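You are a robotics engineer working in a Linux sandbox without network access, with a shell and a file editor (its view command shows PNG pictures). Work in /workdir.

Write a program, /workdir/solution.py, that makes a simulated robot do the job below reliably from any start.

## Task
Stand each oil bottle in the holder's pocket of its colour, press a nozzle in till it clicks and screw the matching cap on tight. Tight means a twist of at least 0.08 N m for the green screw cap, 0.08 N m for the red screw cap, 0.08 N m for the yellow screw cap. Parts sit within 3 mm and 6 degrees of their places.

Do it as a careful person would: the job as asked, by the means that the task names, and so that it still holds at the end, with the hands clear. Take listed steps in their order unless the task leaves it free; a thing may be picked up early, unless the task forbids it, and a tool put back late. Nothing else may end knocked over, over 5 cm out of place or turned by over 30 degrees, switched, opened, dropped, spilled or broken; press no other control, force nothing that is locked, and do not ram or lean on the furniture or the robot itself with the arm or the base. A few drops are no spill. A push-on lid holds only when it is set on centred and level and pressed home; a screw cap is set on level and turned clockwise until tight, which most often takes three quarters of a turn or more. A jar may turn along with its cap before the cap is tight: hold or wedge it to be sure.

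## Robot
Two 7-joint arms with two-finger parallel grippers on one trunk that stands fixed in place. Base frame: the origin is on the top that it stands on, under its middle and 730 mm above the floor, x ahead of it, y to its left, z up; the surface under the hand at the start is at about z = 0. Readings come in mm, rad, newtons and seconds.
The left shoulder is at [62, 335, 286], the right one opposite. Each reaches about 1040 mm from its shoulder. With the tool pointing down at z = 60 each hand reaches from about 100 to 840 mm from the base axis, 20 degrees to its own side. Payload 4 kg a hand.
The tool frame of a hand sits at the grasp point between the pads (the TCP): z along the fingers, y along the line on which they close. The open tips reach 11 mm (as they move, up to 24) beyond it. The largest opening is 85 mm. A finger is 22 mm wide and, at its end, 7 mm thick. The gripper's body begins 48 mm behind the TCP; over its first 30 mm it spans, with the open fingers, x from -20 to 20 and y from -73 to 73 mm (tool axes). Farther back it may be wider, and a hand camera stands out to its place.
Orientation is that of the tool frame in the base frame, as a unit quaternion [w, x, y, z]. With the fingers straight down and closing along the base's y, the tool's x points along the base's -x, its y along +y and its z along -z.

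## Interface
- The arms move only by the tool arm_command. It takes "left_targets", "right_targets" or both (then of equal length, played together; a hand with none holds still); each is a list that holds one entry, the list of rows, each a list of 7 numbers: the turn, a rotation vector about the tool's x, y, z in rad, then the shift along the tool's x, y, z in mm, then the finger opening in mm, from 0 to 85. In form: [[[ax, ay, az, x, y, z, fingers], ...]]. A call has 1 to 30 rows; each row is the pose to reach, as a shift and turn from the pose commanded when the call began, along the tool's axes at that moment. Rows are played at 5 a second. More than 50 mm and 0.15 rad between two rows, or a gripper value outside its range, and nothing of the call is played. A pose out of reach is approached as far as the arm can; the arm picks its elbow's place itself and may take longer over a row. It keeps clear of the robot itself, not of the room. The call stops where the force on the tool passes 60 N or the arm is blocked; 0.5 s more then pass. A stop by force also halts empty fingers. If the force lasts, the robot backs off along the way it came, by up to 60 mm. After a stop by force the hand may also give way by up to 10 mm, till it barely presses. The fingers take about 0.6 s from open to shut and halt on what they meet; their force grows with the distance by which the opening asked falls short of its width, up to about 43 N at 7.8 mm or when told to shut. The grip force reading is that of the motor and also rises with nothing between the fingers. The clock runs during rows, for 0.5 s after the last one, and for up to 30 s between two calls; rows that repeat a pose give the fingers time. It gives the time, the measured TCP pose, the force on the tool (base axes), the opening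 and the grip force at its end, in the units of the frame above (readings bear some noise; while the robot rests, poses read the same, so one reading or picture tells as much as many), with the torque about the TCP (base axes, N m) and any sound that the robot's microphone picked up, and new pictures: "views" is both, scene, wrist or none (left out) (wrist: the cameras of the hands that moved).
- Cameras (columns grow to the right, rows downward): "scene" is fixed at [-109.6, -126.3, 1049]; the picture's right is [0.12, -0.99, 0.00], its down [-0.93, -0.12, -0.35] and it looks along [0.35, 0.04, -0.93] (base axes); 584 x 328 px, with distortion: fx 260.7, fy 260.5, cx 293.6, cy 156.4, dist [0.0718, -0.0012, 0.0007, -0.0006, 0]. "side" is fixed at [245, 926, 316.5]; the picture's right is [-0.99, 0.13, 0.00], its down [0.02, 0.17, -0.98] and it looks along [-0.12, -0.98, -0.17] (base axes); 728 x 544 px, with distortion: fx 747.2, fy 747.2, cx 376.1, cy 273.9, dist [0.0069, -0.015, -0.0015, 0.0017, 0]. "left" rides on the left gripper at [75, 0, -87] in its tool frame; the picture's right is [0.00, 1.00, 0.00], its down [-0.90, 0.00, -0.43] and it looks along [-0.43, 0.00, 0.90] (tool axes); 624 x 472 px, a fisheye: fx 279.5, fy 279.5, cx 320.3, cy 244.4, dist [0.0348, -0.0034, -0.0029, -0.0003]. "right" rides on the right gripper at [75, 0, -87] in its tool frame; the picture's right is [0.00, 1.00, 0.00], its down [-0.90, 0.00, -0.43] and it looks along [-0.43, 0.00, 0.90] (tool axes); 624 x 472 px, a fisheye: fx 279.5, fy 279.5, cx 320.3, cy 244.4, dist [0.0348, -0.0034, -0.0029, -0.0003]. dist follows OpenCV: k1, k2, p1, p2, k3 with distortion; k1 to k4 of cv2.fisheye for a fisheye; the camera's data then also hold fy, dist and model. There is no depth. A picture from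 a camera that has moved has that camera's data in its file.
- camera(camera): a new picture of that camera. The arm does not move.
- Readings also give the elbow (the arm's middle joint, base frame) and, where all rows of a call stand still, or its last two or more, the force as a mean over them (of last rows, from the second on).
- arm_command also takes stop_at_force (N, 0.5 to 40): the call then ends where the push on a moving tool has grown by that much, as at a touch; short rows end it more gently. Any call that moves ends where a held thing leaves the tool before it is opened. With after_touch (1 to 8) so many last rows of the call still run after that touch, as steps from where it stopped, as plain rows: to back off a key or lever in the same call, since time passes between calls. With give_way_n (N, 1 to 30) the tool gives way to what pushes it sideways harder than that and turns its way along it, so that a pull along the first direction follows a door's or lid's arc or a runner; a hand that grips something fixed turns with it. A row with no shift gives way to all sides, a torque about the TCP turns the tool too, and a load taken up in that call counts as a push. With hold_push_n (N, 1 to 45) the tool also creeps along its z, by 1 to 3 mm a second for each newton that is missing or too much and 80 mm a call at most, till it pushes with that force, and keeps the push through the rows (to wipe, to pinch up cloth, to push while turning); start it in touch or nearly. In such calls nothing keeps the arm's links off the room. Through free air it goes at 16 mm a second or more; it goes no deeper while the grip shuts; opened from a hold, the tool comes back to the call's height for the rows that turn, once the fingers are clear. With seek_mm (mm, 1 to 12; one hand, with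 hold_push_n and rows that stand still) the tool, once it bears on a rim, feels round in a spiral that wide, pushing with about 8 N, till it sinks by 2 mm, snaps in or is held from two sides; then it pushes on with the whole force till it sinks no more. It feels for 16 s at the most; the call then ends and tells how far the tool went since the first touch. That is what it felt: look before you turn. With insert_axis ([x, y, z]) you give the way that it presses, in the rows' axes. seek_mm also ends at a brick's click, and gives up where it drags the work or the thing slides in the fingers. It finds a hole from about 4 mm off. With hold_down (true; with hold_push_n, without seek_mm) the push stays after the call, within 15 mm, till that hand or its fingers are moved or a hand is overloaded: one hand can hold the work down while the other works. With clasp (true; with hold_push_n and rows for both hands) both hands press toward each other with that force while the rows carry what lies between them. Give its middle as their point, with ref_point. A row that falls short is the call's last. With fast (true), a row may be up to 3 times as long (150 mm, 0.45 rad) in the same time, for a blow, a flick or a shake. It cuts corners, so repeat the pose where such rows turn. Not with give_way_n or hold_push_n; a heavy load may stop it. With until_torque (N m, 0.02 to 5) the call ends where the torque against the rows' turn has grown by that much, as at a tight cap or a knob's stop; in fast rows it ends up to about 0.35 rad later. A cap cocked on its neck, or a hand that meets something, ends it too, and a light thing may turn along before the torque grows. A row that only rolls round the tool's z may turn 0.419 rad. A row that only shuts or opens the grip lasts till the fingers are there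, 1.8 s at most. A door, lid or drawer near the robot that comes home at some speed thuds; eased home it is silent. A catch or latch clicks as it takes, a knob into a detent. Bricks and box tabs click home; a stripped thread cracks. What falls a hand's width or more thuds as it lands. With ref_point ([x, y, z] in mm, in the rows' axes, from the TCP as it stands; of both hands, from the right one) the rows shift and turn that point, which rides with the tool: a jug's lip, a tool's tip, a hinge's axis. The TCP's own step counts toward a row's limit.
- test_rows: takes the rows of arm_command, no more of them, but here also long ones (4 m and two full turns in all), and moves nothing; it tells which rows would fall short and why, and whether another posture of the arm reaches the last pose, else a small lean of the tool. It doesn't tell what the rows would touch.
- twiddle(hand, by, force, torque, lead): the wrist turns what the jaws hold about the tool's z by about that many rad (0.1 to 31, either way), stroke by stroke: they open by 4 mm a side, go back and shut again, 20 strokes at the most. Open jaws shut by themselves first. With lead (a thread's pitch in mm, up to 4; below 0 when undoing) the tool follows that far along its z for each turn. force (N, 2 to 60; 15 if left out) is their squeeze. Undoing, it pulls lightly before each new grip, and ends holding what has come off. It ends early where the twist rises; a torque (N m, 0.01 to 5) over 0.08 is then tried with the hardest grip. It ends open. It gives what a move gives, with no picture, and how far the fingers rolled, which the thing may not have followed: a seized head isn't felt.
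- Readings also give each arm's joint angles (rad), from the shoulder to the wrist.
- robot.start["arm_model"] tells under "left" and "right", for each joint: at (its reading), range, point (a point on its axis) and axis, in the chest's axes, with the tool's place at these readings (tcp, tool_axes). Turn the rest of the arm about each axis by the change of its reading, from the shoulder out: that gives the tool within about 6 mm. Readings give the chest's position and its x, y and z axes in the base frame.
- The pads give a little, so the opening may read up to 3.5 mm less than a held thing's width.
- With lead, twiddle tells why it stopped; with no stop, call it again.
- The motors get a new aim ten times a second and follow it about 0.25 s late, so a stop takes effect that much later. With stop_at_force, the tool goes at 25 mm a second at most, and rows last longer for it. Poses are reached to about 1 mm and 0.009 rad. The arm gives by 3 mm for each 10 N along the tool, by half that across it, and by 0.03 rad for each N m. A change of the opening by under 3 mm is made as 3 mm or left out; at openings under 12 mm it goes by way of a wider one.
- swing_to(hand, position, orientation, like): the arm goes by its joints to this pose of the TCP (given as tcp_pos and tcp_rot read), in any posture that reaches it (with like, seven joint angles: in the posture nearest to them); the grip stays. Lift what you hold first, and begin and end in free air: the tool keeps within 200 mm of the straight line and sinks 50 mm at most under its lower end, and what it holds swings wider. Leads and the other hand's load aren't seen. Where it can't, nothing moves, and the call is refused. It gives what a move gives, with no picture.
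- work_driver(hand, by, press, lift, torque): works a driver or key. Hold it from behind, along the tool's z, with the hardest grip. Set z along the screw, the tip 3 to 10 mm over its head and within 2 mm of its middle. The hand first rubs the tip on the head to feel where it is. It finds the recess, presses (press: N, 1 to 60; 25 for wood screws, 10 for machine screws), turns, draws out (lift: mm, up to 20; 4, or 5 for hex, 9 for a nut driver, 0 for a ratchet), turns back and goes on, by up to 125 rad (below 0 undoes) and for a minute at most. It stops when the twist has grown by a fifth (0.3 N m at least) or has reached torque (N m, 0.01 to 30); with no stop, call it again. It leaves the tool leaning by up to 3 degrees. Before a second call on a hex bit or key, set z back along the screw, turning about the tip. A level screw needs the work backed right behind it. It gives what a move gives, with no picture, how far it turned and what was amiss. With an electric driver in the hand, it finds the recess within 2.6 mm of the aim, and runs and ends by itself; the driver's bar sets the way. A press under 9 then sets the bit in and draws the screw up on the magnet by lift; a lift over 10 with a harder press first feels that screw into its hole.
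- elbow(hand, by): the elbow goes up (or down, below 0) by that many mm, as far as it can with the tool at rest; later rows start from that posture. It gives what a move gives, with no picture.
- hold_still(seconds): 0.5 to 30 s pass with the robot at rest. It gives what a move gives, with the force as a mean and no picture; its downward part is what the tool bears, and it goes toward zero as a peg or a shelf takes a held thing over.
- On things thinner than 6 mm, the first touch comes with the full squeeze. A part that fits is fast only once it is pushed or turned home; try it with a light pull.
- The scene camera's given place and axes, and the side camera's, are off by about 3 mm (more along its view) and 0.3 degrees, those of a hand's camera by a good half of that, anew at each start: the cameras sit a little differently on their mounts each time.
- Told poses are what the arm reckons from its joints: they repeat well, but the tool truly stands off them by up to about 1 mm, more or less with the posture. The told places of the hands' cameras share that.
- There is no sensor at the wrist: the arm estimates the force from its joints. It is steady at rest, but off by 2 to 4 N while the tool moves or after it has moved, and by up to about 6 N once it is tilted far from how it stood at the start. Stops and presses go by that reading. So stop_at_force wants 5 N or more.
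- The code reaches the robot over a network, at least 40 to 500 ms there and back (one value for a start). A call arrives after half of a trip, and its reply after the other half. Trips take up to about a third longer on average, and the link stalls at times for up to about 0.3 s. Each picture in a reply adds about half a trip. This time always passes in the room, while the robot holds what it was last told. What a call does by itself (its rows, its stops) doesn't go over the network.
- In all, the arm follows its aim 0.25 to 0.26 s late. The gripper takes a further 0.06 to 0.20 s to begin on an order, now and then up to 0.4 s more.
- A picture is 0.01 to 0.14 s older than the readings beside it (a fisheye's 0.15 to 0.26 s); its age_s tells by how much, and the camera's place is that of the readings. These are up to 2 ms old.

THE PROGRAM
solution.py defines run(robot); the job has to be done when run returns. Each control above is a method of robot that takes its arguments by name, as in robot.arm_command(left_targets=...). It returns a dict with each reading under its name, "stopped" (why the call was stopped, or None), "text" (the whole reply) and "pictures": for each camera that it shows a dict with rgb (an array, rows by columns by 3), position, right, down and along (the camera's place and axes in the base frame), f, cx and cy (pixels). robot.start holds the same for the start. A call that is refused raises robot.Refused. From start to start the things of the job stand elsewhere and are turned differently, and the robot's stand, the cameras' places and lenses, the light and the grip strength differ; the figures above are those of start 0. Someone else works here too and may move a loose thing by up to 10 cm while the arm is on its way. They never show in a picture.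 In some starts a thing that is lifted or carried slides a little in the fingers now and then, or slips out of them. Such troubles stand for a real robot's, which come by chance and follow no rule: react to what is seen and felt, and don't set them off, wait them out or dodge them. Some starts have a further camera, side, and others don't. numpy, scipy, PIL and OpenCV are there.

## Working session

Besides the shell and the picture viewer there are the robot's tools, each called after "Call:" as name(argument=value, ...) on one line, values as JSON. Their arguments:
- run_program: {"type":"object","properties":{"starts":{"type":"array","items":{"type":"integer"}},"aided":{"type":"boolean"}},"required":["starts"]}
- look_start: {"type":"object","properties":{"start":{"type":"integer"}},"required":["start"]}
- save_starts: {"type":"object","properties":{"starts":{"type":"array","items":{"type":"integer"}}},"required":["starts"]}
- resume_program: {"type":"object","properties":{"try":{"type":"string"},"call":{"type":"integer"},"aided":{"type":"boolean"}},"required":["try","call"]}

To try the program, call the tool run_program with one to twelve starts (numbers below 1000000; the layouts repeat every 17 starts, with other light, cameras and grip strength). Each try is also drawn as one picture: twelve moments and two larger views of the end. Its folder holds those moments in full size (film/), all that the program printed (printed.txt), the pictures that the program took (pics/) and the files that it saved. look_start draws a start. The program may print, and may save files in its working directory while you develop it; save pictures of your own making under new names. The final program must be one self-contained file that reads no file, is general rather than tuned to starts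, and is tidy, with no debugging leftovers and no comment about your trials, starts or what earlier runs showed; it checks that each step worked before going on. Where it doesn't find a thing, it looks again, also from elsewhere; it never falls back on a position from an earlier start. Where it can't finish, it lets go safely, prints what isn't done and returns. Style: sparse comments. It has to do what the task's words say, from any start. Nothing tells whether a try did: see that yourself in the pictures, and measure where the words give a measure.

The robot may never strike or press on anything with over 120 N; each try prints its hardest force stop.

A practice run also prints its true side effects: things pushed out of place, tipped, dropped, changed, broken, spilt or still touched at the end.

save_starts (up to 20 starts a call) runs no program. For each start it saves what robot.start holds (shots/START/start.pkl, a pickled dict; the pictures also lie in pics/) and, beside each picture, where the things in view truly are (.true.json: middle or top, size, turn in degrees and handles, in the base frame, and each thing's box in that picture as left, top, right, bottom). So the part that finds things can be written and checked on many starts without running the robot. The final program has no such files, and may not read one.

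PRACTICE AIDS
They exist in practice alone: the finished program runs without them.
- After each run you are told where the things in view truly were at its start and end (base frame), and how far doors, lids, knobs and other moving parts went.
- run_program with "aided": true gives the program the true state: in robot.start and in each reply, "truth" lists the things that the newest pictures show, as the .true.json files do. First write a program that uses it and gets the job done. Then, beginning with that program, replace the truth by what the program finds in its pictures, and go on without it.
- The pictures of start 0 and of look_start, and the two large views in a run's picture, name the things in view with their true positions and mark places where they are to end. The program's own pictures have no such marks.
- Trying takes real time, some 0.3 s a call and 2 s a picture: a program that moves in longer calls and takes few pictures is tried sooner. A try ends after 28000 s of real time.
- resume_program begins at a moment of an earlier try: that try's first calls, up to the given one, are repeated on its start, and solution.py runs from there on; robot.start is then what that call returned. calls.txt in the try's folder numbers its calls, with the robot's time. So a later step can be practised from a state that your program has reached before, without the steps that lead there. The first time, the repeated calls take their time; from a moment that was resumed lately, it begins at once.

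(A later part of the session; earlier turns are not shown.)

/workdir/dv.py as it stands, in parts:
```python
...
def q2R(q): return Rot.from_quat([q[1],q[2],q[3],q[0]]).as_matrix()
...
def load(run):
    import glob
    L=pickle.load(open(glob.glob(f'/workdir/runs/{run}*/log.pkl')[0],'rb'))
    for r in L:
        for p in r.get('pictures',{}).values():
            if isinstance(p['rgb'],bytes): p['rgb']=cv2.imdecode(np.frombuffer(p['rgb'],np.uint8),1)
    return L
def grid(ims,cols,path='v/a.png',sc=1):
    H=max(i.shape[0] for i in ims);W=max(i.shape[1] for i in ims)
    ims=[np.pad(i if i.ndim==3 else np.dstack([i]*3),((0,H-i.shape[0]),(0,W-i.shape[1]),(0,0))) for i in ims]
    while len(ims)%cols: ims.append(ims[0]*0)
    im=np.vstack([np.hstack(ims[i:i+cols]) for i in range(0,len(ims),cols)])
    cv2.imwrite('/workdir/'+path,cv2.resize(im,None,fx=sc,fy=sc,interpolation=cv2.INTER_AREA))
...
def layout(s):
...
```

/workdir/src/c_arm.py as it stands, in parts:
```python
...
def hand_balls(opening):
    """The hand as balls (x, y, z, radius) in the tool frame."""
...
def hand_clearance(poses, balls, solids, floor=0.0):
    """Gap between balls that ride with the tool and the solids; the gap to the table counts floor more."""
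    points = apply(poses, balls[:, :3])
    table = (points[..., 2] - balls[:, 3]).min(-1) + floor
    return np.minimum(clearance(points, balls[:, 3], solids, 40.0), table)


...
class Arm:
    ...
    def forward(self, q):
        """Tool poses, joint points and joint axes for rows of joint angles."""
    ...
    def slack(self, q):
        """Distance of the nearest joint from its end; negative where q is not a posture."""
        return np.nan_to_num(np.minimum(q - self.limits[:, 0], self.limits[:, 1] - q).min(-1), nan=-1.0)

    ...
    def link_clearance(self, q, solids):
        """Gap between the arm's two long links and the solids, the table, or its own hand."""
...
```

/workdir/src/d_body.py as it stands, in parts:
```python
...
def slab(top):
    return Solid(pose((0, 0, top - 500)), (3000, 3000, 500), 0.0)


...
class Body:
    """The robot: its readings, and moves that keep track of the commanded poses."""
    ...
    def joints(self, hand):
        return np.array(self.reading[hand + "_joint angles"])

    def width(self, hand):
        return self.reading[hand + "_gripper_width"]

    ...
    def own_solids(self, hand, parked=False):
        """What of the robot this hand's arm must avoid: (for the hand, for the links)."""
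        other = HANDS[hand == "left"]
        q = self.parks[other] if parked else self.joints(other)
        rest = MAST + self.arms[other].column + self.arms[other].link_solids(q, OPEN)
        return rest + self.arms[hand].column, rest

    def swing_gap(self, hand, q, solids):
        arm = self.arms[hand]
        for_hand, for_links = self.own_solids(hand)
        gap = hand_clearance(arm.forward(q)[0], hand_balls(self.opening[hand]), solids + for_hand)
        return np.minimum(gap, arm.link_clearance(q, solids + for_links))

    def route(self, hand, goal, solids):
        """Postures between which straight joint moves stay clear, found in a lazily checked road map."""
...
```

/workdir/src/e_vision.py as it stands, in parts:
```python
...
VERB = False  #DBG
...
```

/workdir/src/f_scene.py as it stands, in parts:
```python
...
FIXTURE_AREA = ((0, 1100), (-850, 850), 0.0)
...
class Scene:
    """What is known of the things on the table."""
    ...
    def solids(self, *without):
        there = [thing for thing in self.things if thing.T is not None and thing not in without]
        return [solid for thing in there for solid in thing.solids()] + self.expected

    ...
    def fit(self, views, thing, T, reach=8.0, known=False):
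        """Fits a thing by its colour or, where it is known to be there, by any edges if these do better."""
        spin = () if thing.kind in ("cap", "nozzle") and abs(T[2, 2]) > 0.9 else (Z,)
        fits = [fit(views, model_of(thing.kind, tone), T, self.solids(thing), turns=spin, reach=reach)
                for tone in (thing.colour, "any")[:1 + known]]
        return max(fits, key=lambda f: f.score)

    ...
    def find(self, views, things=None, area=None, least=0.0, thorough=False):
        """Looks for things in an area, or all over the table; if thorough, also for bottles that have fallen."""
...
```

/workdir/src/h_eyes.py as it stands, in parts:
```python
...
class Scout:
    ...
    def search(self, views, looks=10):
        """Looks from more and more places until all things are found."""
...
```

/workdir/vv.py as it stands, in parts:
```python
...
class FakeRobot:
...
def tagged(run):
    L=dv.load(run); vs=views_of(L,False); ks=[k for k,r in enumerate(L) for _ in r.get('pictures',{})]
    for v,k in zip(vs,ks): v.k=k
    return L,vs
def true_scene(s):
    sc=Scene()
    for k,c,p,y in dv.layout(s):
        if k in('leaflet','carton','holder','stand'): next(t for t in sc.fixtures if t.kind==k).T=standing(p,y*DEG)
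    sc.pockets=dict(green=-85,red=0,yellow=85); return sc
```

```bash
cd /workdir && cat dv.py | head -40; cat > t_q.py <<'E'
import dv,sys,numpy as np
for run,ks in (('018_start60',(201,203,204,207,210)),('018_start68',(246,248,249,252,255))):
    L=dv.load(run)
    print(run)
    for k in ks:
        r=L[k]
        print(k,r.get('call'),{a:b for a,b in r.items() if 'tool went' in a})
        for t in r.get('truth') or []:
            if t['centre'][2]>40 and not any(n in t['name'] for n in('carton','leaflet')): print('    ',t['name'],t['centre'],t.get('tilt'))
E
python3 t_q.py
```

```text
import numpy as np,cv2,pickle,json
from scipy.spatial.transform import Rotation as Rot
def q2R(q): return Rot.from_quat([q[1],q[2],q[3],q[0]]).as_matrix()
def proj(c,P):
    P=np.asarray(P,float); M=np.array([c['right'],c['down'],c['along']]); X=(P-np.array(c['position']))@M.T
    d=c['dist']
    if c['model']=='fisheye':
        r=np.hypot(X[...,0],X[...,1])+1e-9; t=np.arctan2(r,X[...,2]); t2=t*t
        s=t*(1+t2*(d[0]+t2*(d[1]+t2*(d[2]+t2*d[3]))))/r; u,v=X[...,0]*s,X[...,1]*s
    else:
        x,y=X[...,0]/X[...,2],X[...,1]/X[...,2]; r=x*x+y*y; k=1+r*(d[0]+r*(d[1]+r*d[4]))
        u=x*k+2*d[2]*x*y+d[3]*(r+2*x*x); v=y*k+d[2]*(r+2*y*y)+2*d[3]*x*y
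    return np.stack([c['cx']+c['f']*u,c['cy']+c['fy']*v],-1)
def ray(c,uv):
    uv=np.asarray(uv,float).reshape(-1,1,2); K=np.array([[c['f'],0,c['cx']],[0,c['fy'],c['cy']],[0,0,1]])
    n=(cv2.fisheye.undistortPoints(uv,K,np.array(c['dist'])) if c['model']=='fisheye' else cv2.undistortPoints(uv,K,np.array(c['dist']))).reshape(-1,2)
    d=np.c_[n,np.ones(len(n))]@np.array([c['right'],c['down'],c['along']]); return d/np.linalg.norm(d,axis=1)[:,None]
def hit(c,uv,z=0):
    d=ray(c,uv); o=np.array(c['position']); return o+d*((z-o[2])/d[:,2])[:,None]
def line(im,c,a,b,col,sc=1,n=12):
    p=(proj(c,np.linspace(a,b,n))+.5)*sc-.5
    cv2.polylines(im,[np.round(p*16).astype(np.int32)],False,col,1,cv2.LINE_AA,4)
def box(im,c,cen,half,R=np.eye(3),col=(0,255,255),sc=1):
    import itertools
    V=np.array(list(itertools.product((-1,1),repeat=3)))
    for i in range(8):
        for j in range(i):
            if np.abs(V[i]-V[j]).sum()==2: line(im,c,cen+R@(V[i]*half),cen+R@(V[j]*half),col,sc)
def bgr(c,sc=1,g=1):
    im=c['rgb'][...,::-1].copy()
    if g!=1: im=(255*(im/255.)**g).astype(np.uint8)
    return cv2.resize(im,None,fx=sc,fy=sc,interpolation=cv2.INTER_CUBIC)
def load(run):
    import glob
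    L=pickle.load(open(glob.glob(f'/workdir/runs/{run}*/log.pkl')[0],'rb'))
    for r in L:
        for p in r.get('pictures',{}).values():
            if isinstance(p['rgb'],bytes): p['rgb']=cv2.imdecode(np.frombuffer(p['rgb'],np.uint8),1)
    return L
def grid(ims,cols,path='v/a.png',sc=1):
018_start60
201 arm_command {'the left tool went since the first touch': [0.0, 0.4, -1.4]}
     amla oil bottle [261.0, 66.0, 67.0] 0
     hibiscus oil bottle [260.0, -19.0, 67.0] 0
     sesame oil bottle [260.0, -106.0, 67.0] 0
     white nozzle [260.0, -106.0, 132.0] 0
     white nozzle [260.0, -19.0, 132.0] 0
     white nozzle [261.0, 66.0, 132.0] 1
     yellow screw cap [264.0, -105.0, 180.0] 0
203 camera {'the left tool went since the first touch': [0.0, 0.4, -1.4]}
     amla oil bottle [261.0, 66.0, 67.0] 0
     hibiscus oil bottle [260.0, -19.0, 67.0] 0
     sesame oil bottle [260.0, -106.0, 67.0] 0
     white nozzle [260.0, -106.0, 132.0] 0
     white nozzle [260.0, -19.0, 132.0] 0
     white nozzle [261.0, 66.0, 132.0] 1
     yellow screw cap [264.0, -105.0, 180.0] 0
204 arm_command {'the left tool went since the first touch': [0.0, 0.4, -1.4]}
     amla oil bottle [261.0, 66.0, 67.0] 0
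     hibiscus oil bottle [260.0, -19.0, 67.0] 0
     sesame oil bottle [260.0, -106.0, 67.0] 0
     white nozzle [260.0, -106.0, 132.0] 1
     white nozzle [260.0, -19.0, 132.0] 0
     white nozzle [261.0, 66.0, 132.0] 1
     yellow screw cap [264.0, -105.0, 156.0] 0
207 arm_command {'the left tool went since the first touch': [1.1, -0.9, 0.3]}
     amla oil bottle [261.0, 66.0, 67.0] 0
     hibiscus oil bottle [260.0, -19.0, 67.0] 0
     sesame oil bottle [260.0, -106.0, 67.0] 1
     white nozzle [261.0, -106.0, 132.0] 1
     white nozzle [260.0, -19.0, 132.0] 0
     white nozzle [261.0, 66.0, 132.0] 1
     yellow screw cap [265.0, -106.0, 156.0] 0
210 arm_command {'the left tool went since the first touch': [0.2, 0.5, 0.1]}
     amla oil bottle [261.0, 66.0, 67.0] 0
     hibiscus oil bottle [260.0, -19.0, 67.0] 0
     sesame oil bottle [260.0, -105.0, 67.0] 0
     white nozzle [260.0, -105.0, 132.0] 0
     white nozzle [260.0, -19.0, 132.0] 0
     white nozzle [261.0, 66.0, 132.0] 1
     yellow screw cap [265.0, -106.0, 156.0] 0
018_start68
246 arm_command {'the right tool went since the first touch': [-0.3, 0.2, -1.4], 'the left tool went since the first touch': [0.5, -0.1, -0.5]}
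     amla oil bottle [211.0, 115.0, 67.0] 0
     hibiscus oil bottle [210.0, 30.0, 67.0] 0
     sesame oil bottle [210.0, -55.0, 67.0] 0
     white nozzle [210.0, -55.0, 132.0] 0
     green screw cap [214.0, 117.0, 180.0] 1
     white nozzle [209.0, 30.0, 132.0] 3
     white nozzle [211.0, 115.0, 132.0] 0
248 camera {'the right tool went since the first touch': [-0.3, 0.2, -1.4], 'the left tool went since the first touch': [0.5, -0.1, -0.5]}
     amla oil bottle [211.0, 115.0, 67.0] 0
     hibiscus oil bottle [210.0, 30.0, 67.0] 0
     sesame oil bottle [210.0, -55.0, 67.0] 0
     white nozzle [210.0, -55.0, 132.0] 0
     green screw cap [213.0, 117.0, 181.0] 1
     white nozzle [209.0, 30.0, 132.0] 3
     white nozzle [211.0, 115.0, 132.0] 0
249 arm_command {'the right tool went since the first touch': [-0.3, 0.2, -1.4], 'the left tool went since the first touch': [0.5, -0.1, -0.5]}
     amla oil bottle [211.0, 115.0, 67.0] 0
     hibiscus oil bottle [210.0, 30.0, 67.0] 0
     sesame oil bottle [210.0, -55.0, 67.0] 0
     white nozzle [210.0, -55.0, 132.0] 0
     green screw cap [213.0, 117.0, 156.0] 1
     white nozzle [209.0, 30.0, 132.0] 3
     white nozzle [210.0, 115.0, 132.0] 0
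252 arm_command {'the right tool went since the first touch': [-0.3, 0.2, -1.4], 'the left tool went since the first touch': [0.1, 0.9, 0.0]}
     amla oil bottle [210.0, 115.0, 67.0] 0
     hibiscus oil bottle [210.0, 30.0, 67.0] 0
     sesame oil bottle [210.0, -55.0, 67.0] 0
     white nozzle [210.0, -55.0, 132.0] 0
     green screw cap [214.0, 117.0, 155.0] 0
     white nozzle [209.0, 30.0, 132.0] 3
     white nozzle [210.0, 115.0, 132.0] 0
255 arm_command {'the right tool went since the first touch': [-0.3, 0.2, -1.4], 'the left tool went since the first touch': [0.2, 0.5, -0.1]}
     amla oil bottle [210.0, 115.0, 67.0] 0
     hibiscus oil bottle [210.0, 30.0, 67.0] 0
     sesame oil bottle [210.0, -55.0, 67.0] 0
     white nozzle [210.0, -55.0, 132.0] 0
     green screw cap [214.0, 116.0, 156.0] 0
     white nozzle [209.0, 30.0, 132.0] 3
     white nozzle [210.0, 115.0, 132.0] 0
```

```bash
cd /workdir && cat > t_q.py <<'E'
import dv,sys,glob,pickle,numpy as np
from scipy.spatial.transform import Rotation as Rot
np.set_printoptions(precision=1,suppress=True,linewidth=200)
def tool(r,h):
    T=np.eye(4);T[:3,:3]=dv.q2R(r[h+'_tcp_rot']);T[:3,3]=r[h+'_tcp_pos'];return T
out={'nozzle':[], 'cap':[], 'bottle':[], 'after':[], 'mean':[]}
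for d in sorted(glob.glob('runs/01[78]_*')):
    L=pickle.load(open(d+'/log.pkl','rb'))
    for k,r in enumerate(L):
        if 'held' in r and r['held'][3] is not None:
            kind,col,held,t=r['held']
            if t['centre'][2]<140 or kind=='bottle': continue
            h=next(x['hand'] for x in L[k::-1] if x.get('hand'))
            bs=[b for b in r['truth'] if 'bottle' in b['name']]
            if not bs: continue
            b=min(bs,key=lambda b:np.hypot(*(np.array(b['centre'])-t['centre'])[:2]))
            e=(np.array(t['centre'])-b['centre'])[:2]
            aim=(tool(r,h)@held)[:2,3]-b['centre'][:2]
            if np.hypot(*e)>20: continue
            out[kind].append((*e,*aim))
            if kind=='nozzle':
                j=next(j for j in range(k,len(L)) if L[j][h+'_gripper_width']>25)
                p=(tool(L[j-1],h)@held)[:2,3]
                bs=[b for b in L[min(j+6,len(L)-1)]['truth'] if 'nozzle' in b['name']]
                b2=min(bs,key=lambda b:np.hypot(*(np.array(b['centre'][:2])-p)))
                out['after'].append((*(p-b2['centre'][:2]),*((tool(r,h)@held)[:2,3]-b2['centre'][:2])))
for k,v in out.items():
    if v:
        v=np.array(v); print(k,len(v),'mean',v.mean(0),'sd',v.std(0)); print(np.sort(np.hypot(v[:,0],v[:,1]))[::-1][:25]); print(np.sort(np.hypot(v[:,2],v[:,3]))[::-1][:25])
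E
python3 t_q.py
```

```text
nozzle 68 mean [-0.   0.2 -0.1  0.3] sd [0.8 0.6 0.7 0.6]
[3.  2.2 2.2 2.  2.  2.  1.4 1.4 1.4 1.4 1.4 1.4 1.4 1.4 1.  1.  1.  1.  1.  1.  1.  1.  1.  1.  1. ]
[2.3 1.9 1.7 1.6 1.6 1.5 1.5 1.5 1.4 1.4 1.4 1.3 1.2 1.2 1.1 1.1 1.1 1.  1.  1.  1.  0.9 0.9 0.9 0.9]
cap 70 mean [0.1 0.3 0.2 0.4] sd [1.2 1.  1.1 0.9]
[4.1 3.6 3.2 3.2 3.  2.8 2.2 2.2 2.2 2.2 2.2 2.  2.  2.  2.  1.4 1.4 1.4 1.4 1.4 1.4 1.4 1.4 1.4 1.4]
[4.6 4.2 3.6 3.  2.5 2.4 2.2 2.2 2.1 2.  2.  1.8 1.8 1.7 1.6 1.6 1.6 1.6 1.5 1.4 1.4 1.4 1.4 1.4 1.3]
after 68 mean [-0.3  0.  -0.4  0.4] sd [1.1 0.9 0.9 0.8]
[4.7 3.3 2.6 2.5 2.2 2.2 2.2 2.1 2.1 2.  1.9 1.8 1.7 1.7 1.7 1.6 1.6 1.6 1.5 1.4 1.4 1.3 1.3 1.2 1.2]
[3.2 2.9 2.6 2.5 2.4 2.3 2.2 2.2 2.2 2.  1.9 1.9 1.9 1.8 1.7 1.7 1.7 1.6 1.6 1.6 1.6 1.6 1.5 1.4 1.4]
```

```bash
cd /workdir && grep -n -B22 -A3 "was stopped with" runs/018_start58/out.txt | cut -c1-330 | head -60; grep -n "no way to take" -B25 runs/018_start58/out.txt | cut -c1-170
```

```text
341-  .[404] t1126.5 swing_to left  p[537.9, -207.1, 356.4] tilt27 F[0.6, -0.3, -0.6] w84.8/0.1 dq 0.03  
342-  .[405] t1128.7 swing_to left  p[290.2, -217.6, 267.6] tilt14 F[0.3, -0.5, -1.1] w84.8/0.0 dq 0.00  
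343-  .[406] t1130.8 swing_to left  p[89.9, -99.3, 195.7] tilt0 F[1.4, -0.5, 0.4] w84.8/0.0 dq 0.02  
344-  # found white nozzle [  68.9 -290.2    9. ] [-0.95 -0.31  0.  ] 0.59 0.7
345-no way to take the white nozzle; trying again
346-  # found white nozzle [58.7 -7.8  9. ] [1.   0.07 0.  ] 0.87 0.9
347-  # ===== white nozzle left to yellow bottle tilts 50 40
348-  .[411] t1139.5 swing_to left  p[111.7, -16.1, 246.1] tilt26 F[-0.3, -2.1, -1.7] w84.8/0.1 dq 0.05  
349-  .[412] t1142.2 swing_to left  p[118.7, -3.5, 209.1] tilt50 F[-1.7, -1.8, -2.0] w84.8/0.0 dq 0.04  
350-  .[415] t1147.0 arm_command left  p[118.4, -3.6, 60.0] tilt50 F[-1.8, -1.7, -1.3] w36.4/0.1  
351-  # close white nozzle 0.87 1.0 [-0.3 -0.4  0. ] [-0.5 -0.9  0. ]
352-  .[418] t1150.0 arm_command left  p[118.6, -5.9, 61.0] tilt50 F[-2.3, -1.5, -1.6] w36.4/0.0  
353-  .[419] t1153.2 arm_command left {'stop_at_force': 8} p[76.1, -7.6, 25.2] tilt50 F[-1.8, -2.3, -1.1] w36.4/0.1  
354-  .[420] t1155.2 arm_command left  p[76.5, -7.7, 25.2] tilt50 F[-1.8, -2.5, -1.3] w17.6/16.3  
355-  # width 17.6 18.0
356-  # hand white nozzle fit [-0.6  0.  -7.7] 7.1 0.44 1.0 TRUE [ 0.4  0.3 -0.4] tilt 90 (expected 90)
357-  .[423] t1158.4 arm_command left  p[76.8, -7.7, 33.1] tilt50 F[-2.7, -1.7, -1.9] w17.6/16.8  {'left hand out of reach, approached as far as the arm can': "row 2 (row 2: the arm would meet the robot's body; short by 8.0 mm and 0.0 rad)"}
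358-  .[424] t1159.4 arm_command left  p[76.8, -7.7, 33.0] tilt50 F[-2.7, -1.8, -1.8] w17.6/16.5  {'left hand out of reach, approached as far as the arm can': "row 1 (row 1: the arm would meet the robot's body; short by 7.0 mm and 0.0 rad)"}
359-  .[425] t1160.8 arm_command left {'stop_at_force': 6} p[76.4, -7.8, 25.1] tilt50 F[-0.7, 0.0, 0.7] w17.6/17.0  
360-  # lower -0.2
361-  .[426] t1162.5 arm_command left  p[76.3, -7.8, 24.2] tilt50 F[-2.2, -1.5, -1.7] w30.0/0.0  
362-  .[427] t1164.3 arm_command left  p[119.1, -5.9, 60.1] tilt50 F[-2.6, -2.0, -2.9] w30.0/0.0  
363:the left hand was stopped with the white nozzle; trying again
364-  .[430] t1168.7 arm_command left  p[118.1, -5.8, 203.6] tilt50 F[-1.4, -2.0, -1.3] w30.0/0.1  
365-  .[431] t1170.8 arm_command left  p[118.3, -5.9, 203.1] tilt50 F[-1.3, -2.1, -1.5] w85.1/0.0  
366-  .[432] t1176.4 swing_to left  p[119.3, -82.2, 255.5] tilt37 F[-1.8, -1.3, -1.0] w85.1/0.0 dq 0.04  
367-  .[433] t1179.2 swing_to left  p[89.8, -100.2, 195.7] tilt0 F[1.3, -1.1, -1.5] w85.1/0.0 dq 0.07  
368-  # ===== white nozzle left to yellow bottle tilts 50 40
369-  .[436] t1186.1 swing_to left  p[110.8, -14.2, 245.7] tilt26 F[0.1, -0.8, -0.7] w85.1/0.1 dq 0.00  
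370-  .[437] t1189.9 swing_to left  p[118.3, -3.4, 208.9] tilt50 F[-2.7, -1.6, -1.3] w85.1/0.1 dq 0.01  
371-  .[440] t1194.7 arm_command left  p[117.9, -8.2, 60.5] tilt50 F[-0.9, -1.3, -0.7] w36.7/0.1  
372-  # close white nozzle 0.88 1.0 [-1.2 -0.6  0. ] [-1.6  1.9  0. ]
373-  .[443] t1197.6 arm_command left  p[118.2, -4.1, 60.9] tilt50 F[-1.5, -2.1, -1.1] w36.7/0.1  
374-  .[444] t1200.7 arm_command left {'stop_at_force': 8} p[75.7, -6.1, 25.4] tilt50 F[-1.3, -1.3, -0.8] w36.7/0.2  
375-  .[445] t1202.7 arm_command left  p[76.0, -7.0, 25.7] tilt50 F[-1.6, -1.4, -0.9] w17.6/17.2  
376-  # width 17.6 18.0
377-  # hand white nozzle fit [ 2.7  0.  -1.6] 40.9 0.73 0.91 TRUE [ 1.   0.1 -0.5] tilt 89 (expected 90)
378-  .[448] t1205.8 arm_command left  p[76.0, -6.8, 32.1] tilt50 F[-2.0, -1.6, -1.6] w17.6/16.9  {'left hand out of reach, approached as far as the arm can': "row 2 (row 2: the arm would meet the robot's body; short by 8.0 mm and 0.0 rad)"}
379-  .[449] t1206.8 arm_command left  p[76.0, -6.7, 31.9] tilt50 F[-2.1, -1.5, -1.5] w17.6/17.2  {'left hand out of reach, approached as far as the arm can': "row 1 (row 1: the arm would meet the robot's body; short by 8.0 mm and 0.0 rad)"}
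380-  .[450] t1208.1 arm_command left {'stop_at_force': 6} p[76.2, -6.9, 25.6] tilt50 F[-1.8, -0.8, 2.4] w17.6/17.2  
381-  # lower 0.3
382-  .[451] t1209.7 arm_command left  p[76.0, -6.6, 24.7] tilt50 F[-1.7, -0.9, -1.0] w30.0/0.0  
383-  .[452] t1211.3 arm_command left  p[118.2, -4.1, 59.7] tilt50 F[-1.6, -1.7, -1.4] w30.0/0.1  
384:the left hand was stopped with the white nozzle; trying again
385-  .[455] t1215.7 arm_command left  p[117.7, -3.7, 204.0] tilt50 F[-2.9, -1.7, -2.4] w30.0/0.1  
386-  .[456] t1217.6 arm_command left  p[117.7, -3.6, 203.6] tilt50 F[-3.1, -1.6, -2.3] w85.1/0.1  
387-  .[457] t1220.5 swing_to left  p[89.5, 109.9, 195.5] tilt0 F[0.9, -0.6, -0.5] w85.1/0.1 dq 0.14  
388-  # ===== white nozzle left to yellow bottle tilts 50 40
389-  .[460] t1226.5 swing_to left  p[86.2, 96.1, 255.9] tilt11 F[0.3, -0.3, -1.3] w85.1/0.0 dq 0.16  
390-  .[461] t1234.0 swing_to left  p[119.2, 2.0, 208.1] tilt50 F[-2.3, -2.2, -2.4] w85.1/0.1 dq 0.05  
391-  .[464] t1238.7 arm_command left  p[118.2, 1.8, 60.8] tilt50 F[-3.1, -1.0, -1.4] w36.4/0.1  
392-  # close white nozzle 0.86 0.88 [ 0.1 -0.   0. ] [-0.9 -1.7  0. ]
393-  .[467] t1241.8 arm_command left  p[118.5, -1.6, 60.5] tilt50 F[-2.7, -1.0, -2.1] w36.4/0.0  
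394-  .[468] t1244.9 arm_command left {'stop_at_force': 8} p[76.7, -6.2, 25.2] tilt50 F[-2.2, -1.0, -1.0] w36.4/0.1  
395-  .[469] t1247.0 arm_command left  p[77.1, -6.2, 25.4] tilt50 F[-2.0, -0.9, -0.9] w17.6/17.6  
396-  # width 17.6 18.0
397-  # hand white nozzle fit [ 1.1 -0.  -0.9] -1.4 0.71 0.78 TRUE [-0.1  0.4  0.2] tilt 90 (expected 90)
398-  .[472] t1250.0 arm_command left  p[77.0, -6.3, 32.0] tilt50 F[-2.8, -0.4, -1.2] w17.6/17.2  {'left hand out of reach, approached as far as the arm can': "row 2 (row 2: the arm would meet the robot's body; short by 8.0 mm and 0.0 rad)"}
399-  .[473] t1251.2 arm_command left  p[77.0, -6.3, 31.8] tilt50 F[-3.2, -0.2, -1.5] w17.6/16.9  {'left hand out of reach, approached as far as the arm can': "row 1 (row 1: the arm would meet the robot's body; short by 8.0 mm and 0.0 rad)"}
400-  .[474] t1252.4 arm_command left {'stop_at_force': 6} p[76.9, -7.0, 25.0] tilt50 F[-1.1, -1.1, 1.1] w17.6/16.9  
320-  .[363] t974.0 arm_command left  p[260.0, 266.7, 198.7] tilt0 F[1.2, -0.4, -1.8] w0.0/33.6  
321-  .[366] t981.4 swing_to left  p[332.3, 385.1, 295.9] tilt0 F[0.9, 0.2, -0.2] w0.0/33.9 dq 0.14  
322-  .[367] t986.2 swing_to left  p[295.4, 530.2, 406.1] tilt0 F[1.2, -1.2, -1.3] w0.0/34.0 dq 0.41  
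323-  .[370] t992.0 arm_command left  p[295.4, 530.2, 406.0] tilt0 F[1.3, -1.3, -1.4] w84.8/0.1  
324-  .[371] t995.0 swing_to left  p[393.2, 225.3, 334.9] tilt1 F[0.4, -0.3, -0.7] w84.8/0.0 dq 0.09  
325-  .[372] t998.0 swing_to left  p[159.8, -30.6, 260.4] tilt0 F[0.9, -0.6, -0.8] w84.8/0.2 dq 0.02  
326-  .[375] t1011.8 swing_to left  p[160.4, 40.0, 260.4] tilt0 F[1.0, -1.3, 0.5] w84.8/0.1 dq 0.11  
327-  .[378] t1023.0 swing_to left  p[440.8, -29.6, 259.8] tilt0 F[0.8, 0.0, -1.0] w84.8/0.1 dq 0.01  
328-  .[381] t1029.9 swing_to left  p[483.0, 319.5, 348.6] tilt0 F[1.7, -1.1, -0.5] w84.8/0.0 dq 0.01  
329-  .[382] t1032.8 swing_to left  p[294.7, 530.1, 405.9] tilt0 F[1.5, 0.1, -0.5] w84.8/0.1 dq 0.20  
330-  .[383] t1045.8 swing_to right  p[229.9, -380.2, 260.2] tilt0 F[-0.9, -0.1, -0.6] w85.1/0.0 dq 0.03  
331-  .[386] t1052.9 swing_to right  p[442.8, -306.9, 304.0] tilt0 F[-0.3, -0.7, -1.2] w85.1/0.0 dq 0.03  
332-  .[387] t1056.3 swing_to right  p[579.6, -99.7, 259.1] tilt0 F[-0.3, -0.9, 0.4] w85.1/0.1 dq 0.02  
333-  .[390] t1065.2 swing_to right  p[503.0, -394.5, 355.5] tilt0 F[-1.1, -0.2, 0.8] w85.1/0.1 dq 0.01  
334-  .[391] t1070.0 swing_to right  p[295.1, -529.6, 405.9] tilt0 F[-0.4, 0.3, -0.1] w85.1/0.1 dq 0.12  
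335-  .[392] t1081.0 swing_to left  p[369.8, 390.2, 260.4] tilt0 F[0.2, 0.3, -1.0] w84.8/0.1 dq 0.03  
336-  .[395] t1090.0 swing_to left  p[480.0, 421.6, 380.3] tilt11 F[0.8, -1.6, -0.2] w84.8/0.1 dq 0.05  
337-  .[396] t1095.4 swing_to left  p[542.4, 442.7, 507.5] tilt21 F[0.9, 1.1, -0.7] w84.8/0.1 dq 0.01  
338-  .[397] t1099.4 swing_to left  p[650.0, 179.3, 260.4] tilt0 F[0.0, -0.1, -1.1] w84.8/0.1 dq 0.03  
339-  .[400] t1108.0 swing_to left  p[822.9, 530.3, 425.8] tilt36 F[2.3, 1.0, -0.4] w84.8/0.0 dq 0.02  
340-  .[401] t1119.4 swing_to left  p[720.3, 389.6, 194.9] tilt0 F[0.4, 0.0, -1.3] w84.8/0.0 dq 0.04  
341-  .[404] t1126.5 swing_to left  p[537.9, -207.1, 356.4] tilt27 F[0.6, -0.3, -0.6] w84.8/0.1 dq 0.03  
342-  .[405] t1128.7 swing_to left  p[290.2, -217.6, 267.6] tilt14 F[0.3, -0.5, -1.1] w84.8/0.0 dq 0.00  
343-  .[406] t1130.8 swing_to left  p[89.9, -99.3, 195.7] tilt0 F[1.4, -0.5, 0.4] w84.8/0.0 dq 0.02  
344-  # found white nozzle [  68.9 -290.2    9. ] [-0.95 -0.31  0.  ] 0.59 0.7
345:no way to take the white nozzle; trying again
```

```bash
cd /workdir && cat > t_q.py <<'E'
exec(open('vv.py').read())
L,vs=tagged('018_start63')
print([(v.name,v.k) for v in vs[:10]])
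vs3=[v for v in vs if v.k>0][:3]
ims=[cv2.resize(v.rgb[...,::-1],None,fx=1.3,fy=1.3) for v in vs3]
dv.grid(ims,2)
print([ (k,c,p,y) for k,c,p,y in dv.layout(63) if k in('holder','bottle')])
sc=Scene(); VERB=True
sc.find(vs3,sc.fixtures)
ts=true_scene(63)
f=sc.fit(vs3,sc.holder,ts.holder.T,6); print(f.T[:3,3],f.score,f.seen)
print(search(vs3,'holder','white',FIXTURE_AREA,[s for o in sc.fixtures[:2] for s in o.solids()],8))
E
python3 t_q.py; grep -h "found white holder" runs/01[678]*/out.txt | awk '{print $(NF-1),$NF}' | sort | tr '\n' ';'
```

```text
[('scene', 0), ('right', 0), ('left', 0), ('side', 0), ('scene', 9), ('left', 11), ('right', 13), ('left', 17), ('left', 21), ('left', 25)]
[('bottle', 'green', array([160.,  98.,  59.]), 91.0), ('bottle', 'red', array([220., 308.,  59.]), 5.0), ('bottle', 'yellow', array([277., 311.,  59.]), 82.0), ('holder', 'white', array([210. , 130. ,  20.5]), -90.0)]
  # white leaflet [(np.float64(0.94), np.float64(1.2)), (np.float64(0.44), np.float64(1.1)), (np.float64(0.39), np.float64(0.8)), (np.float64(0.27), np.float64(1.0)), (np.float64(0.19), np.float64(0.9))]
  # found white leaflet [507.4 227.9 132.5] [0. 0. 1.] 0.94 1.2
  # wood carton [(np.float64(0.69), np.float64(1.2)), (np.float64(0.14), np.float64(1.2)), (np.float64(0.13), np.float64(1.2)), (np.float64(0.04), np.float64(0.8)), (np.float64(0.03), np.float64(0.4))]
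  # found wood carton [ 302.8 -445.4  100. ] [0. 0. 1.] 0.69 1.2
  # white holder [(np.float64(0.95), np.float64(0.3)), (np.float64(0.59), np.float64(0.3)), (np.float64(0.46), np.float64(0.7)), (np.float64(0.38), np.float64(0.4)), (np.float64(0.25), np.float64(0.9))]
  # found white holder [214.7 200.2  20.5] [0. 0. 1.] 0.46 0.7
  # wood stand [(np.float64(0.98), np.float64(0.1)), (np.float64(0.67), np.float64(0.2)), (np.float64(0.53), np.float64(0.1)), (np.float64(0.22), np.float64(0.3)), (0.0, 0.0)]
[214.94 130.27   0.  ] 0.9478387425349483 0.3
[(np.int64(216), np.int64(122), np.float64(1.5707963267948966)), (np.int64(216), np.int64(44), np.float64(1.5707963267948966)), (np.int64(210), np.int64(206), np.float64(1.6755160819145563)), (np.int64(444), np.int64(314), np.float64(1.5707963267948966)), (np.int64(210), np.int64(290), np.float64(1.5707963267948966)), (np.int64(444), np.int64(134), np.float64(1.5707963267948966)), (np.int64(390), np.int64(278), np.float64(1.5707963267948966)), (np.int64(390), np.int64(200), np.float64(1.5707963267948966))]
0.46 0.7;0.75 1.2;0.77 1.3;0.77 1.3;0.78 1.3;0.78 1.3;0.8 1.3;0.8 1.3;0.8 1.3;0.81 1.3;0.82 1.3;0.82 1.3;0.83 1.2;0.83 1.3;0.83 1.3;0.83 1.3;0.84 1.0;0.84 1.3;0.84 1.3;0.84 1.3;0.84 1.3;0.85 0.6;0.85 1.3;0.85 1.3;0.85 1.3;0.86 1.2;0.86 1.3;0.86 1.5;0.87 1.0;0.89 1.2;0.89 1.3;0.89 1.5;0.9 0.6;0.92 0.6;0.93 0.6;0.94 0.6;
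```

View /workdir/v/a.png

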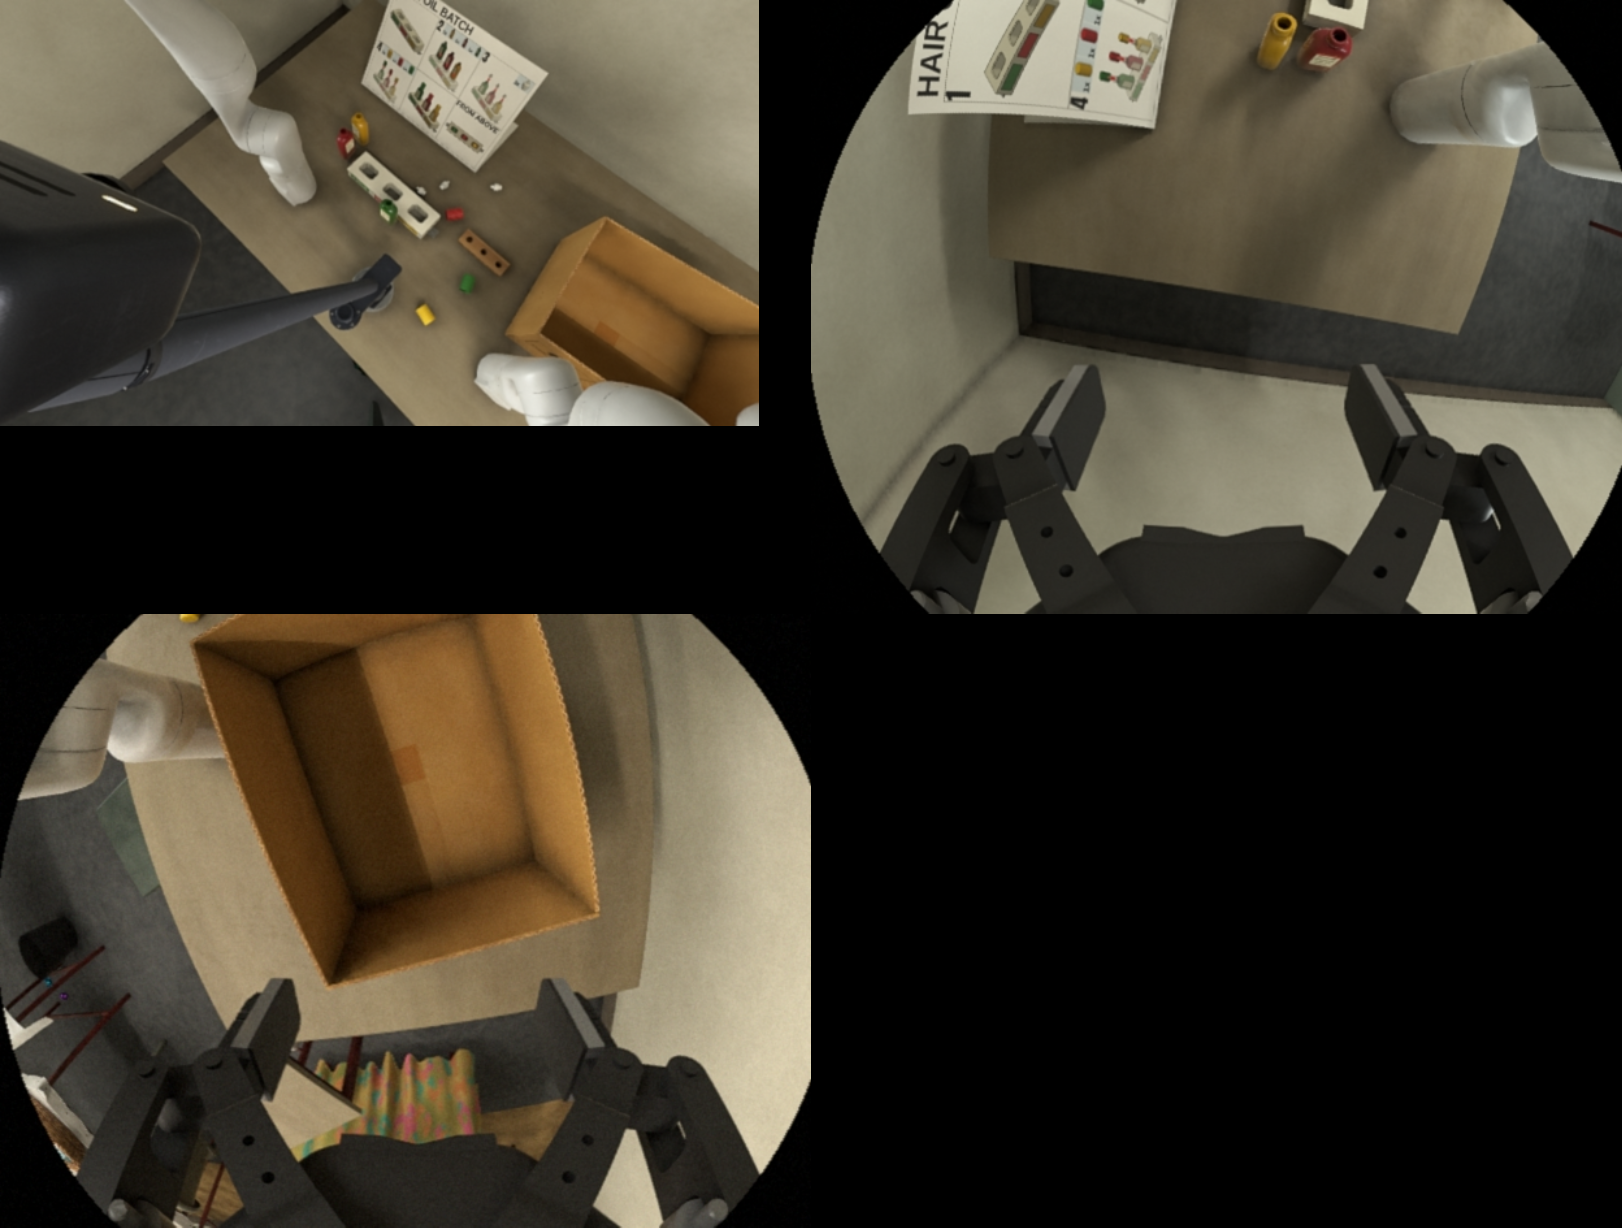

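```bash
cd /workdir && for s in 017_start55 018_start60 018_start61 018_start65; do echo "== $s"; grep -n -B5 -A4 "no clear way" runs/$s/out.txt | cut -c1-150; done; echo; grep -n -B6 -A1 "can't make" runs/018_start60/out.txt | cut -c1-150; grep -n -B5 -A2 "refused" runs/017_start55/out.txt | cut -c1-250
```

```text
== 017_start55
317-  .[331] t790.1 swing_to left  p[91.9, 30.9, 301.6] tilt33 F[-0.4, -0.4, 0.1] w40.0/0.0 dq 0.04  
318-  .[332] t792.4 swing_to left  p[147.1, -33.2, 274.4] tilt38 F[-1.7, 0.8, 1.8] w40.0/0.0 dq 0.00  
319-  .[333] t794.6 swing_to left  p[145.6, -156.9, 276.5] tilt50 F[-1.8, 2.8, 3.2] w40.0/0.1 dq 0.01  
320-swing_to was refused: it found no way there; nothing moved; trying again
321-  # ===== red cap left to red bottle tilts 50 40
322:no clear way for the left arm; trying again
323-  # ===== red cap left to red bottle tilts 30 60
324-  .[334] t797.8 swing_to left  p[163.7, -151.7, 209.0] tilt30 F[-2.2, 1.2, 3.0] w40.0/0.1 dq 0.00  
325-  .[337] t802.4 arm_command left  p[164.0, -152.0, 75.7] tilt30 F[-1.6, 0.9, 2.5] w46.0/0.0  
326-  # close red cap 0.88 1.0 [-0.  -0.2  0. ] [-0.2 -0.2  0. ]
== 018_start60
181-  # push 4.1 True
182-  .[183] t330.6 arm_command left  p[242.4, -110.3, 145.3] tilt71 F[0.1, 0.2, 0.9] w30.4/0.1  
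183-  .[184] t332.1 arm_command left  p[191.8, -124.4, 160.7] tilt70 F[-1.8, -2.2, -1.6] w30.4/0.1  
184-  # ===== red cap left to red bottle tilts 20 70
185-  .[187] t336.5 arm_command left  p[192.8, -124.4, 244.8] tilt70 F[-0.5, -0.8, -1.5] w30.4/0.1  
186:no clear way for the left arm; trying again
187-  # ===== yellow cap left to yellow bottle tilts 20 70
188-  .[188] t340.6 swing_to left  p[210.3, -66.8, 342.4] tilt30 F[0.1, 0.2, 0.3] w30.4/0.1 dq 0.02  
189-  .[189] t344.1 swing_to left  p[166.1, -51.6, 209.0] tilt20 F[0.7, 0.3, -0.4] w30.4/0.1 dq 0.03  
190-  .[192] t348.5 arm_command left  p[165.6, -51.7, 79.4] tilt20 F[0.7, -0.2, 0.2] w46.4/0.0  
== 018_start61
140-  # lost white nozzle
141-the white nozzle is not as it was; trying again
142-  .[148] t260.5 arm_command left  p[106.7, -122.2, 203.5] tilt50 F[-0.8, 0.5, -1.9] w36.4/0.1  
143-  # found white nozzle [   6.6 -119.2    9. ] [-0.79  0.62  0.  ] 0.71 1.0
144-  # ===== white nozzle left to red bottle tilts 50 40
145:no clear way for the left arm; trying again
146-  # ===== white nozzle left to red bottle tilts 50 40
147:no clear way for the left arm; trying again
148-  # ===== white nozzle right to red bottle tilts 60 30
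149-  .[151] t269.8 swing_to left  p[364.0, 36.1, 287.6] tilt33 F[-1.3, 0.9, -2.1] w36.4/0.1 dq 0.03  
150-  .[152] t273.1 swing_to left  p[431.3, 312.1, 356.4] tilt17 F[-1.6, 0.3, -0.9] w36.4/0.0 dq 0.02  
151-  .[153] t276.3 swing_to left  p[295.0, 530.0, 405.2] tilt0 F[-0.9, -0.4, 0.1] w36.4/0.1 dq 0.18  
== 018_start65
176-  # push 4.6 True
177-  .[180] t363.0 arm_command left  p[195.5, 16.0, 146.3] tilt70 F[-0.3, 1.8, -2.0] w30.4/0.0  
178-  .[181] t364.6 arm_command left  p[158.9, -21.2, 165.6] tilt70 F[1.0, 2.0, -1.1] w30.4/0.0  
179-  # ===== white nozzle right to yellow bottle tilts 20 70
180-  .[184] t368.6 arm_command left  p[158.8, -21.0, 248.3] tilt70 F[-0.9, 1.8, -1.2] w30.4/0.0  
181:no clear way for the left arm; trying again
182-  # ===== white nozzle left to yellow bottle tilts 16 80
183-  .[185] t374.1 swing_to left  p[121.0, -117.6, 214.2] tilt16 F[-0.4, -0.8, -0.2] w30.4/0.0 dq 0.01  
184-  .[188] t378.9 arm_command left  p[121.0, -117.3, 82.8] tilt16 F[0.9, -0.7, -1.0] w36.4/0.0  
185-  # close white nozzle 0.88 1.0 [ 0.3 -0.4  0. ] [ 0.7 -0.6  0. ]

296-  .[300] t715.6 arm_command left {'stop_at_force': 6} p[263.3, -105.9, 173.4] tilt1 F[0.5, 1.0, 1.1] w0.0/27.4 stopped in row 6 (left hand): the f
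297-  # lower -0.1
298-  .[301] t716.8 arm_command left  p[262.4, -105.0, 199.0] tilt1 F[0.7, 0.2, 0.0] w0.0/25.2  
299-  # ===== green cap left to None tilts 18 18
300-  .[302] t719.8 swing_to left  p[266.5, -150.5, 261.8] tilt6 F[0.1, -1.0, -0.3] w0.0/24.6 dq 0.01  
301-  .[303] t723.9 swing_to left  p[240.5, -330.6, 215.7] tilt18 F[1.0, -0.8, -0.8] w0.0/25.0 dq 0.04  
302:the left arm can't make that move; trying again
303-  # ===== green cap left to None tilts 15 15
304-  .[306] t736.8 swing_to left  p[221.0, -296.1, 213.4] tilt15 F[0.0, 0.1, -2.5] w0.0/24.7 dq 0.01  
305:the left arm can't make that move; trying again
306-  # ===== green cap left to None tilts 33 33
307-  .[309] t745.7 swing_to left  p[202.3, -313.0, 221.8] tilt26 F[0.8, -0.3, 0.4] w0.0/24.8 dq 0.04  
308-  .[310] t751.6 swing_to left  p[186.2, -270.8, 216.0] tilt33 F[2.5, -1.2, -0.2] w0.0/25.0 dq 0.08  
309:the left arm can't make that move; trying again
310-  # ===== green cap left to None tilts 33 33
311-  .[313] t764.3 swing_to left  p[186.7, -270.2, 215.7] tilt33 F[-0.1, -1.2, 0.2] w0.0/25.4 dq 0.01  
312:the left arm can't make that move; trying again
313-  # ===== green cap left to None tilts 15 15
315-  # ===== red cap left to red bottle tilts 50 40
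316-  .[330] t786.1 arm_command left  p[242.6, -127.8, 203.9] tilt40 F[0.8, -1.2, -2.5] w40.0/0.0  
317-  .[331] t790.1 swing_to left  p[91.9, 30.9, 301.6] tilt33 F[-0.4, -0.4, 0.1] w40.0/0.0 dq 0.04  
318-  .[332] t792.4 swing_to left  p[147.1, -33.2, 274.4] tilt38 F[-1.7, 0.8, 1.8] w40.0/0.0 dq 0.00  
319-  .[333] t794.6 swing_to left  p[145.6, -156.9, 276.5] tilt50 F[-1.8, 2.8, 3.2] w40.0/0.1 dq 0.01  
320:swing_to was refused: it found no way there; nothing moved; trying again
321-  # ===== red cap left to red bottle tilts 50 40
322-no clear way for the left arm; trying again
```

```bash
cd /workdir && cat > t_q.py <<'E'
exec(open('vv.py').read())
for run,k,s in (('018_start65',184,65),('018_start60',187,60),('018_start61',148,61),('017_start55',333,55)):
    L=pickle_L=__import__('pickle').load(open(f'runs/{run}/log.pkl','rb'))
    b=Body(FakeRobot(L[0])); b.reading={**b.reading,**L[k]}; b.opening['left']=b.width('left')
    sc=true_scene(s); solids=sc.solids()+[slab(135)]
    q=b.joints('left'); print(run,q, b.arms['left'].slack(q))
    arm=b.arms['left']; fh,fl=b.own_solids('left')
    print('gaps',b.swing_gap('left',np.array([q,b.parks['left']]),solids), [round(float(arm.link_clearance(q[None],[x])[0])) for x in solids+fl],[round(float(hand_clearance(arm.forward(q[None])[0],hand_balls(30),[x])[0])) for x in solids+fh])
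    for i in range(5):
        t=time.time()
        try: r=b.route('left',b.parks['left'],solids); print(len(r),round(time.time()-t,1),end='; ')
        except Trouble as e: print(e,round(time.time()-t,1),end='; ')
    print()
E
python3 t_q.py
```

```text
018_start65 [ 1.76  0.88 -0.01  1.38  0.61  1.96  0.48] 0.08004000000000011
gaps [21. 40.] [60, 60, 60, 60, 60, 60, 60, 60, 60, 60, 46, 60, 60, 29, 60, 45, 60, 60, 60, 60] [40, 40, 40, 40, 40, 40, 40, 40, 40, 40, 40, 40, 40, 21, 40, 37, 40, 40, 40, 40, 40, 40, 40]
3 0.1; no clear way for the left arm 0.2; 3 0.2; 3 0.2; 3 0.2; 
018_start60 [ 1.75  0.87 -0.16  1.44  1.02  1.78  0.65] 0.26504000000000016
gaps [35.56 40.  ] [60, 60, 60, 60, 60, 60, 60, 60, 60, 60, 36, 60, 60, 60, 60, 60, 60, 60, 60, 60] [40, 40, 40, 40, 40, 40, 40, 40, 40, 40, 40, 40, 40, 40, 40, 40, 40, 40, 40, 40, 40, 40, 40]
3 0.2; 3 0.2; 3 0.3; 3 0.2; 3 0.1; 
018_start61 [ 1.21  1.01 -0.05  0.91 -0.37  2.   -0.51] 0.04503999999999997
gaps [40. 40.] [60, 60, 60, 60, 60, 60, 60, 60, 60, 60, 60, 60, 60, 60, 60, 60, 60, 60, 60, 60] [40, 40, 40, 40, 40, 40, 40, 40, 40, 40, 40, 40, 40, 40, 40, 40, 40, 40, 40, 40, 40, 40, 40]
2 0.0; 2 0.0; 2 0.0; 2 0.0; 2 0.0; 
017_start55 [ 1.81  0.72 -0.03  1.25  0.74  1.67 -2.23] 0.37204000000000015
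gaps [28.84 40.  ] [60, 60, 60, 60, 60, 60, 60, 60, 60, 60, 39, 60, 60, 60, 60, 60, 60, 60, 60, 60] [40, 40, 40, 40, 40, 40, 40, 40, 40, 40, 40, 40, 40, 31, 40, 40, 40, 40, 40, 40, 40, 40, 40]
3 0.3; 3 0.2; 3 0.2; 3 0.3; 3 0.2; 
```

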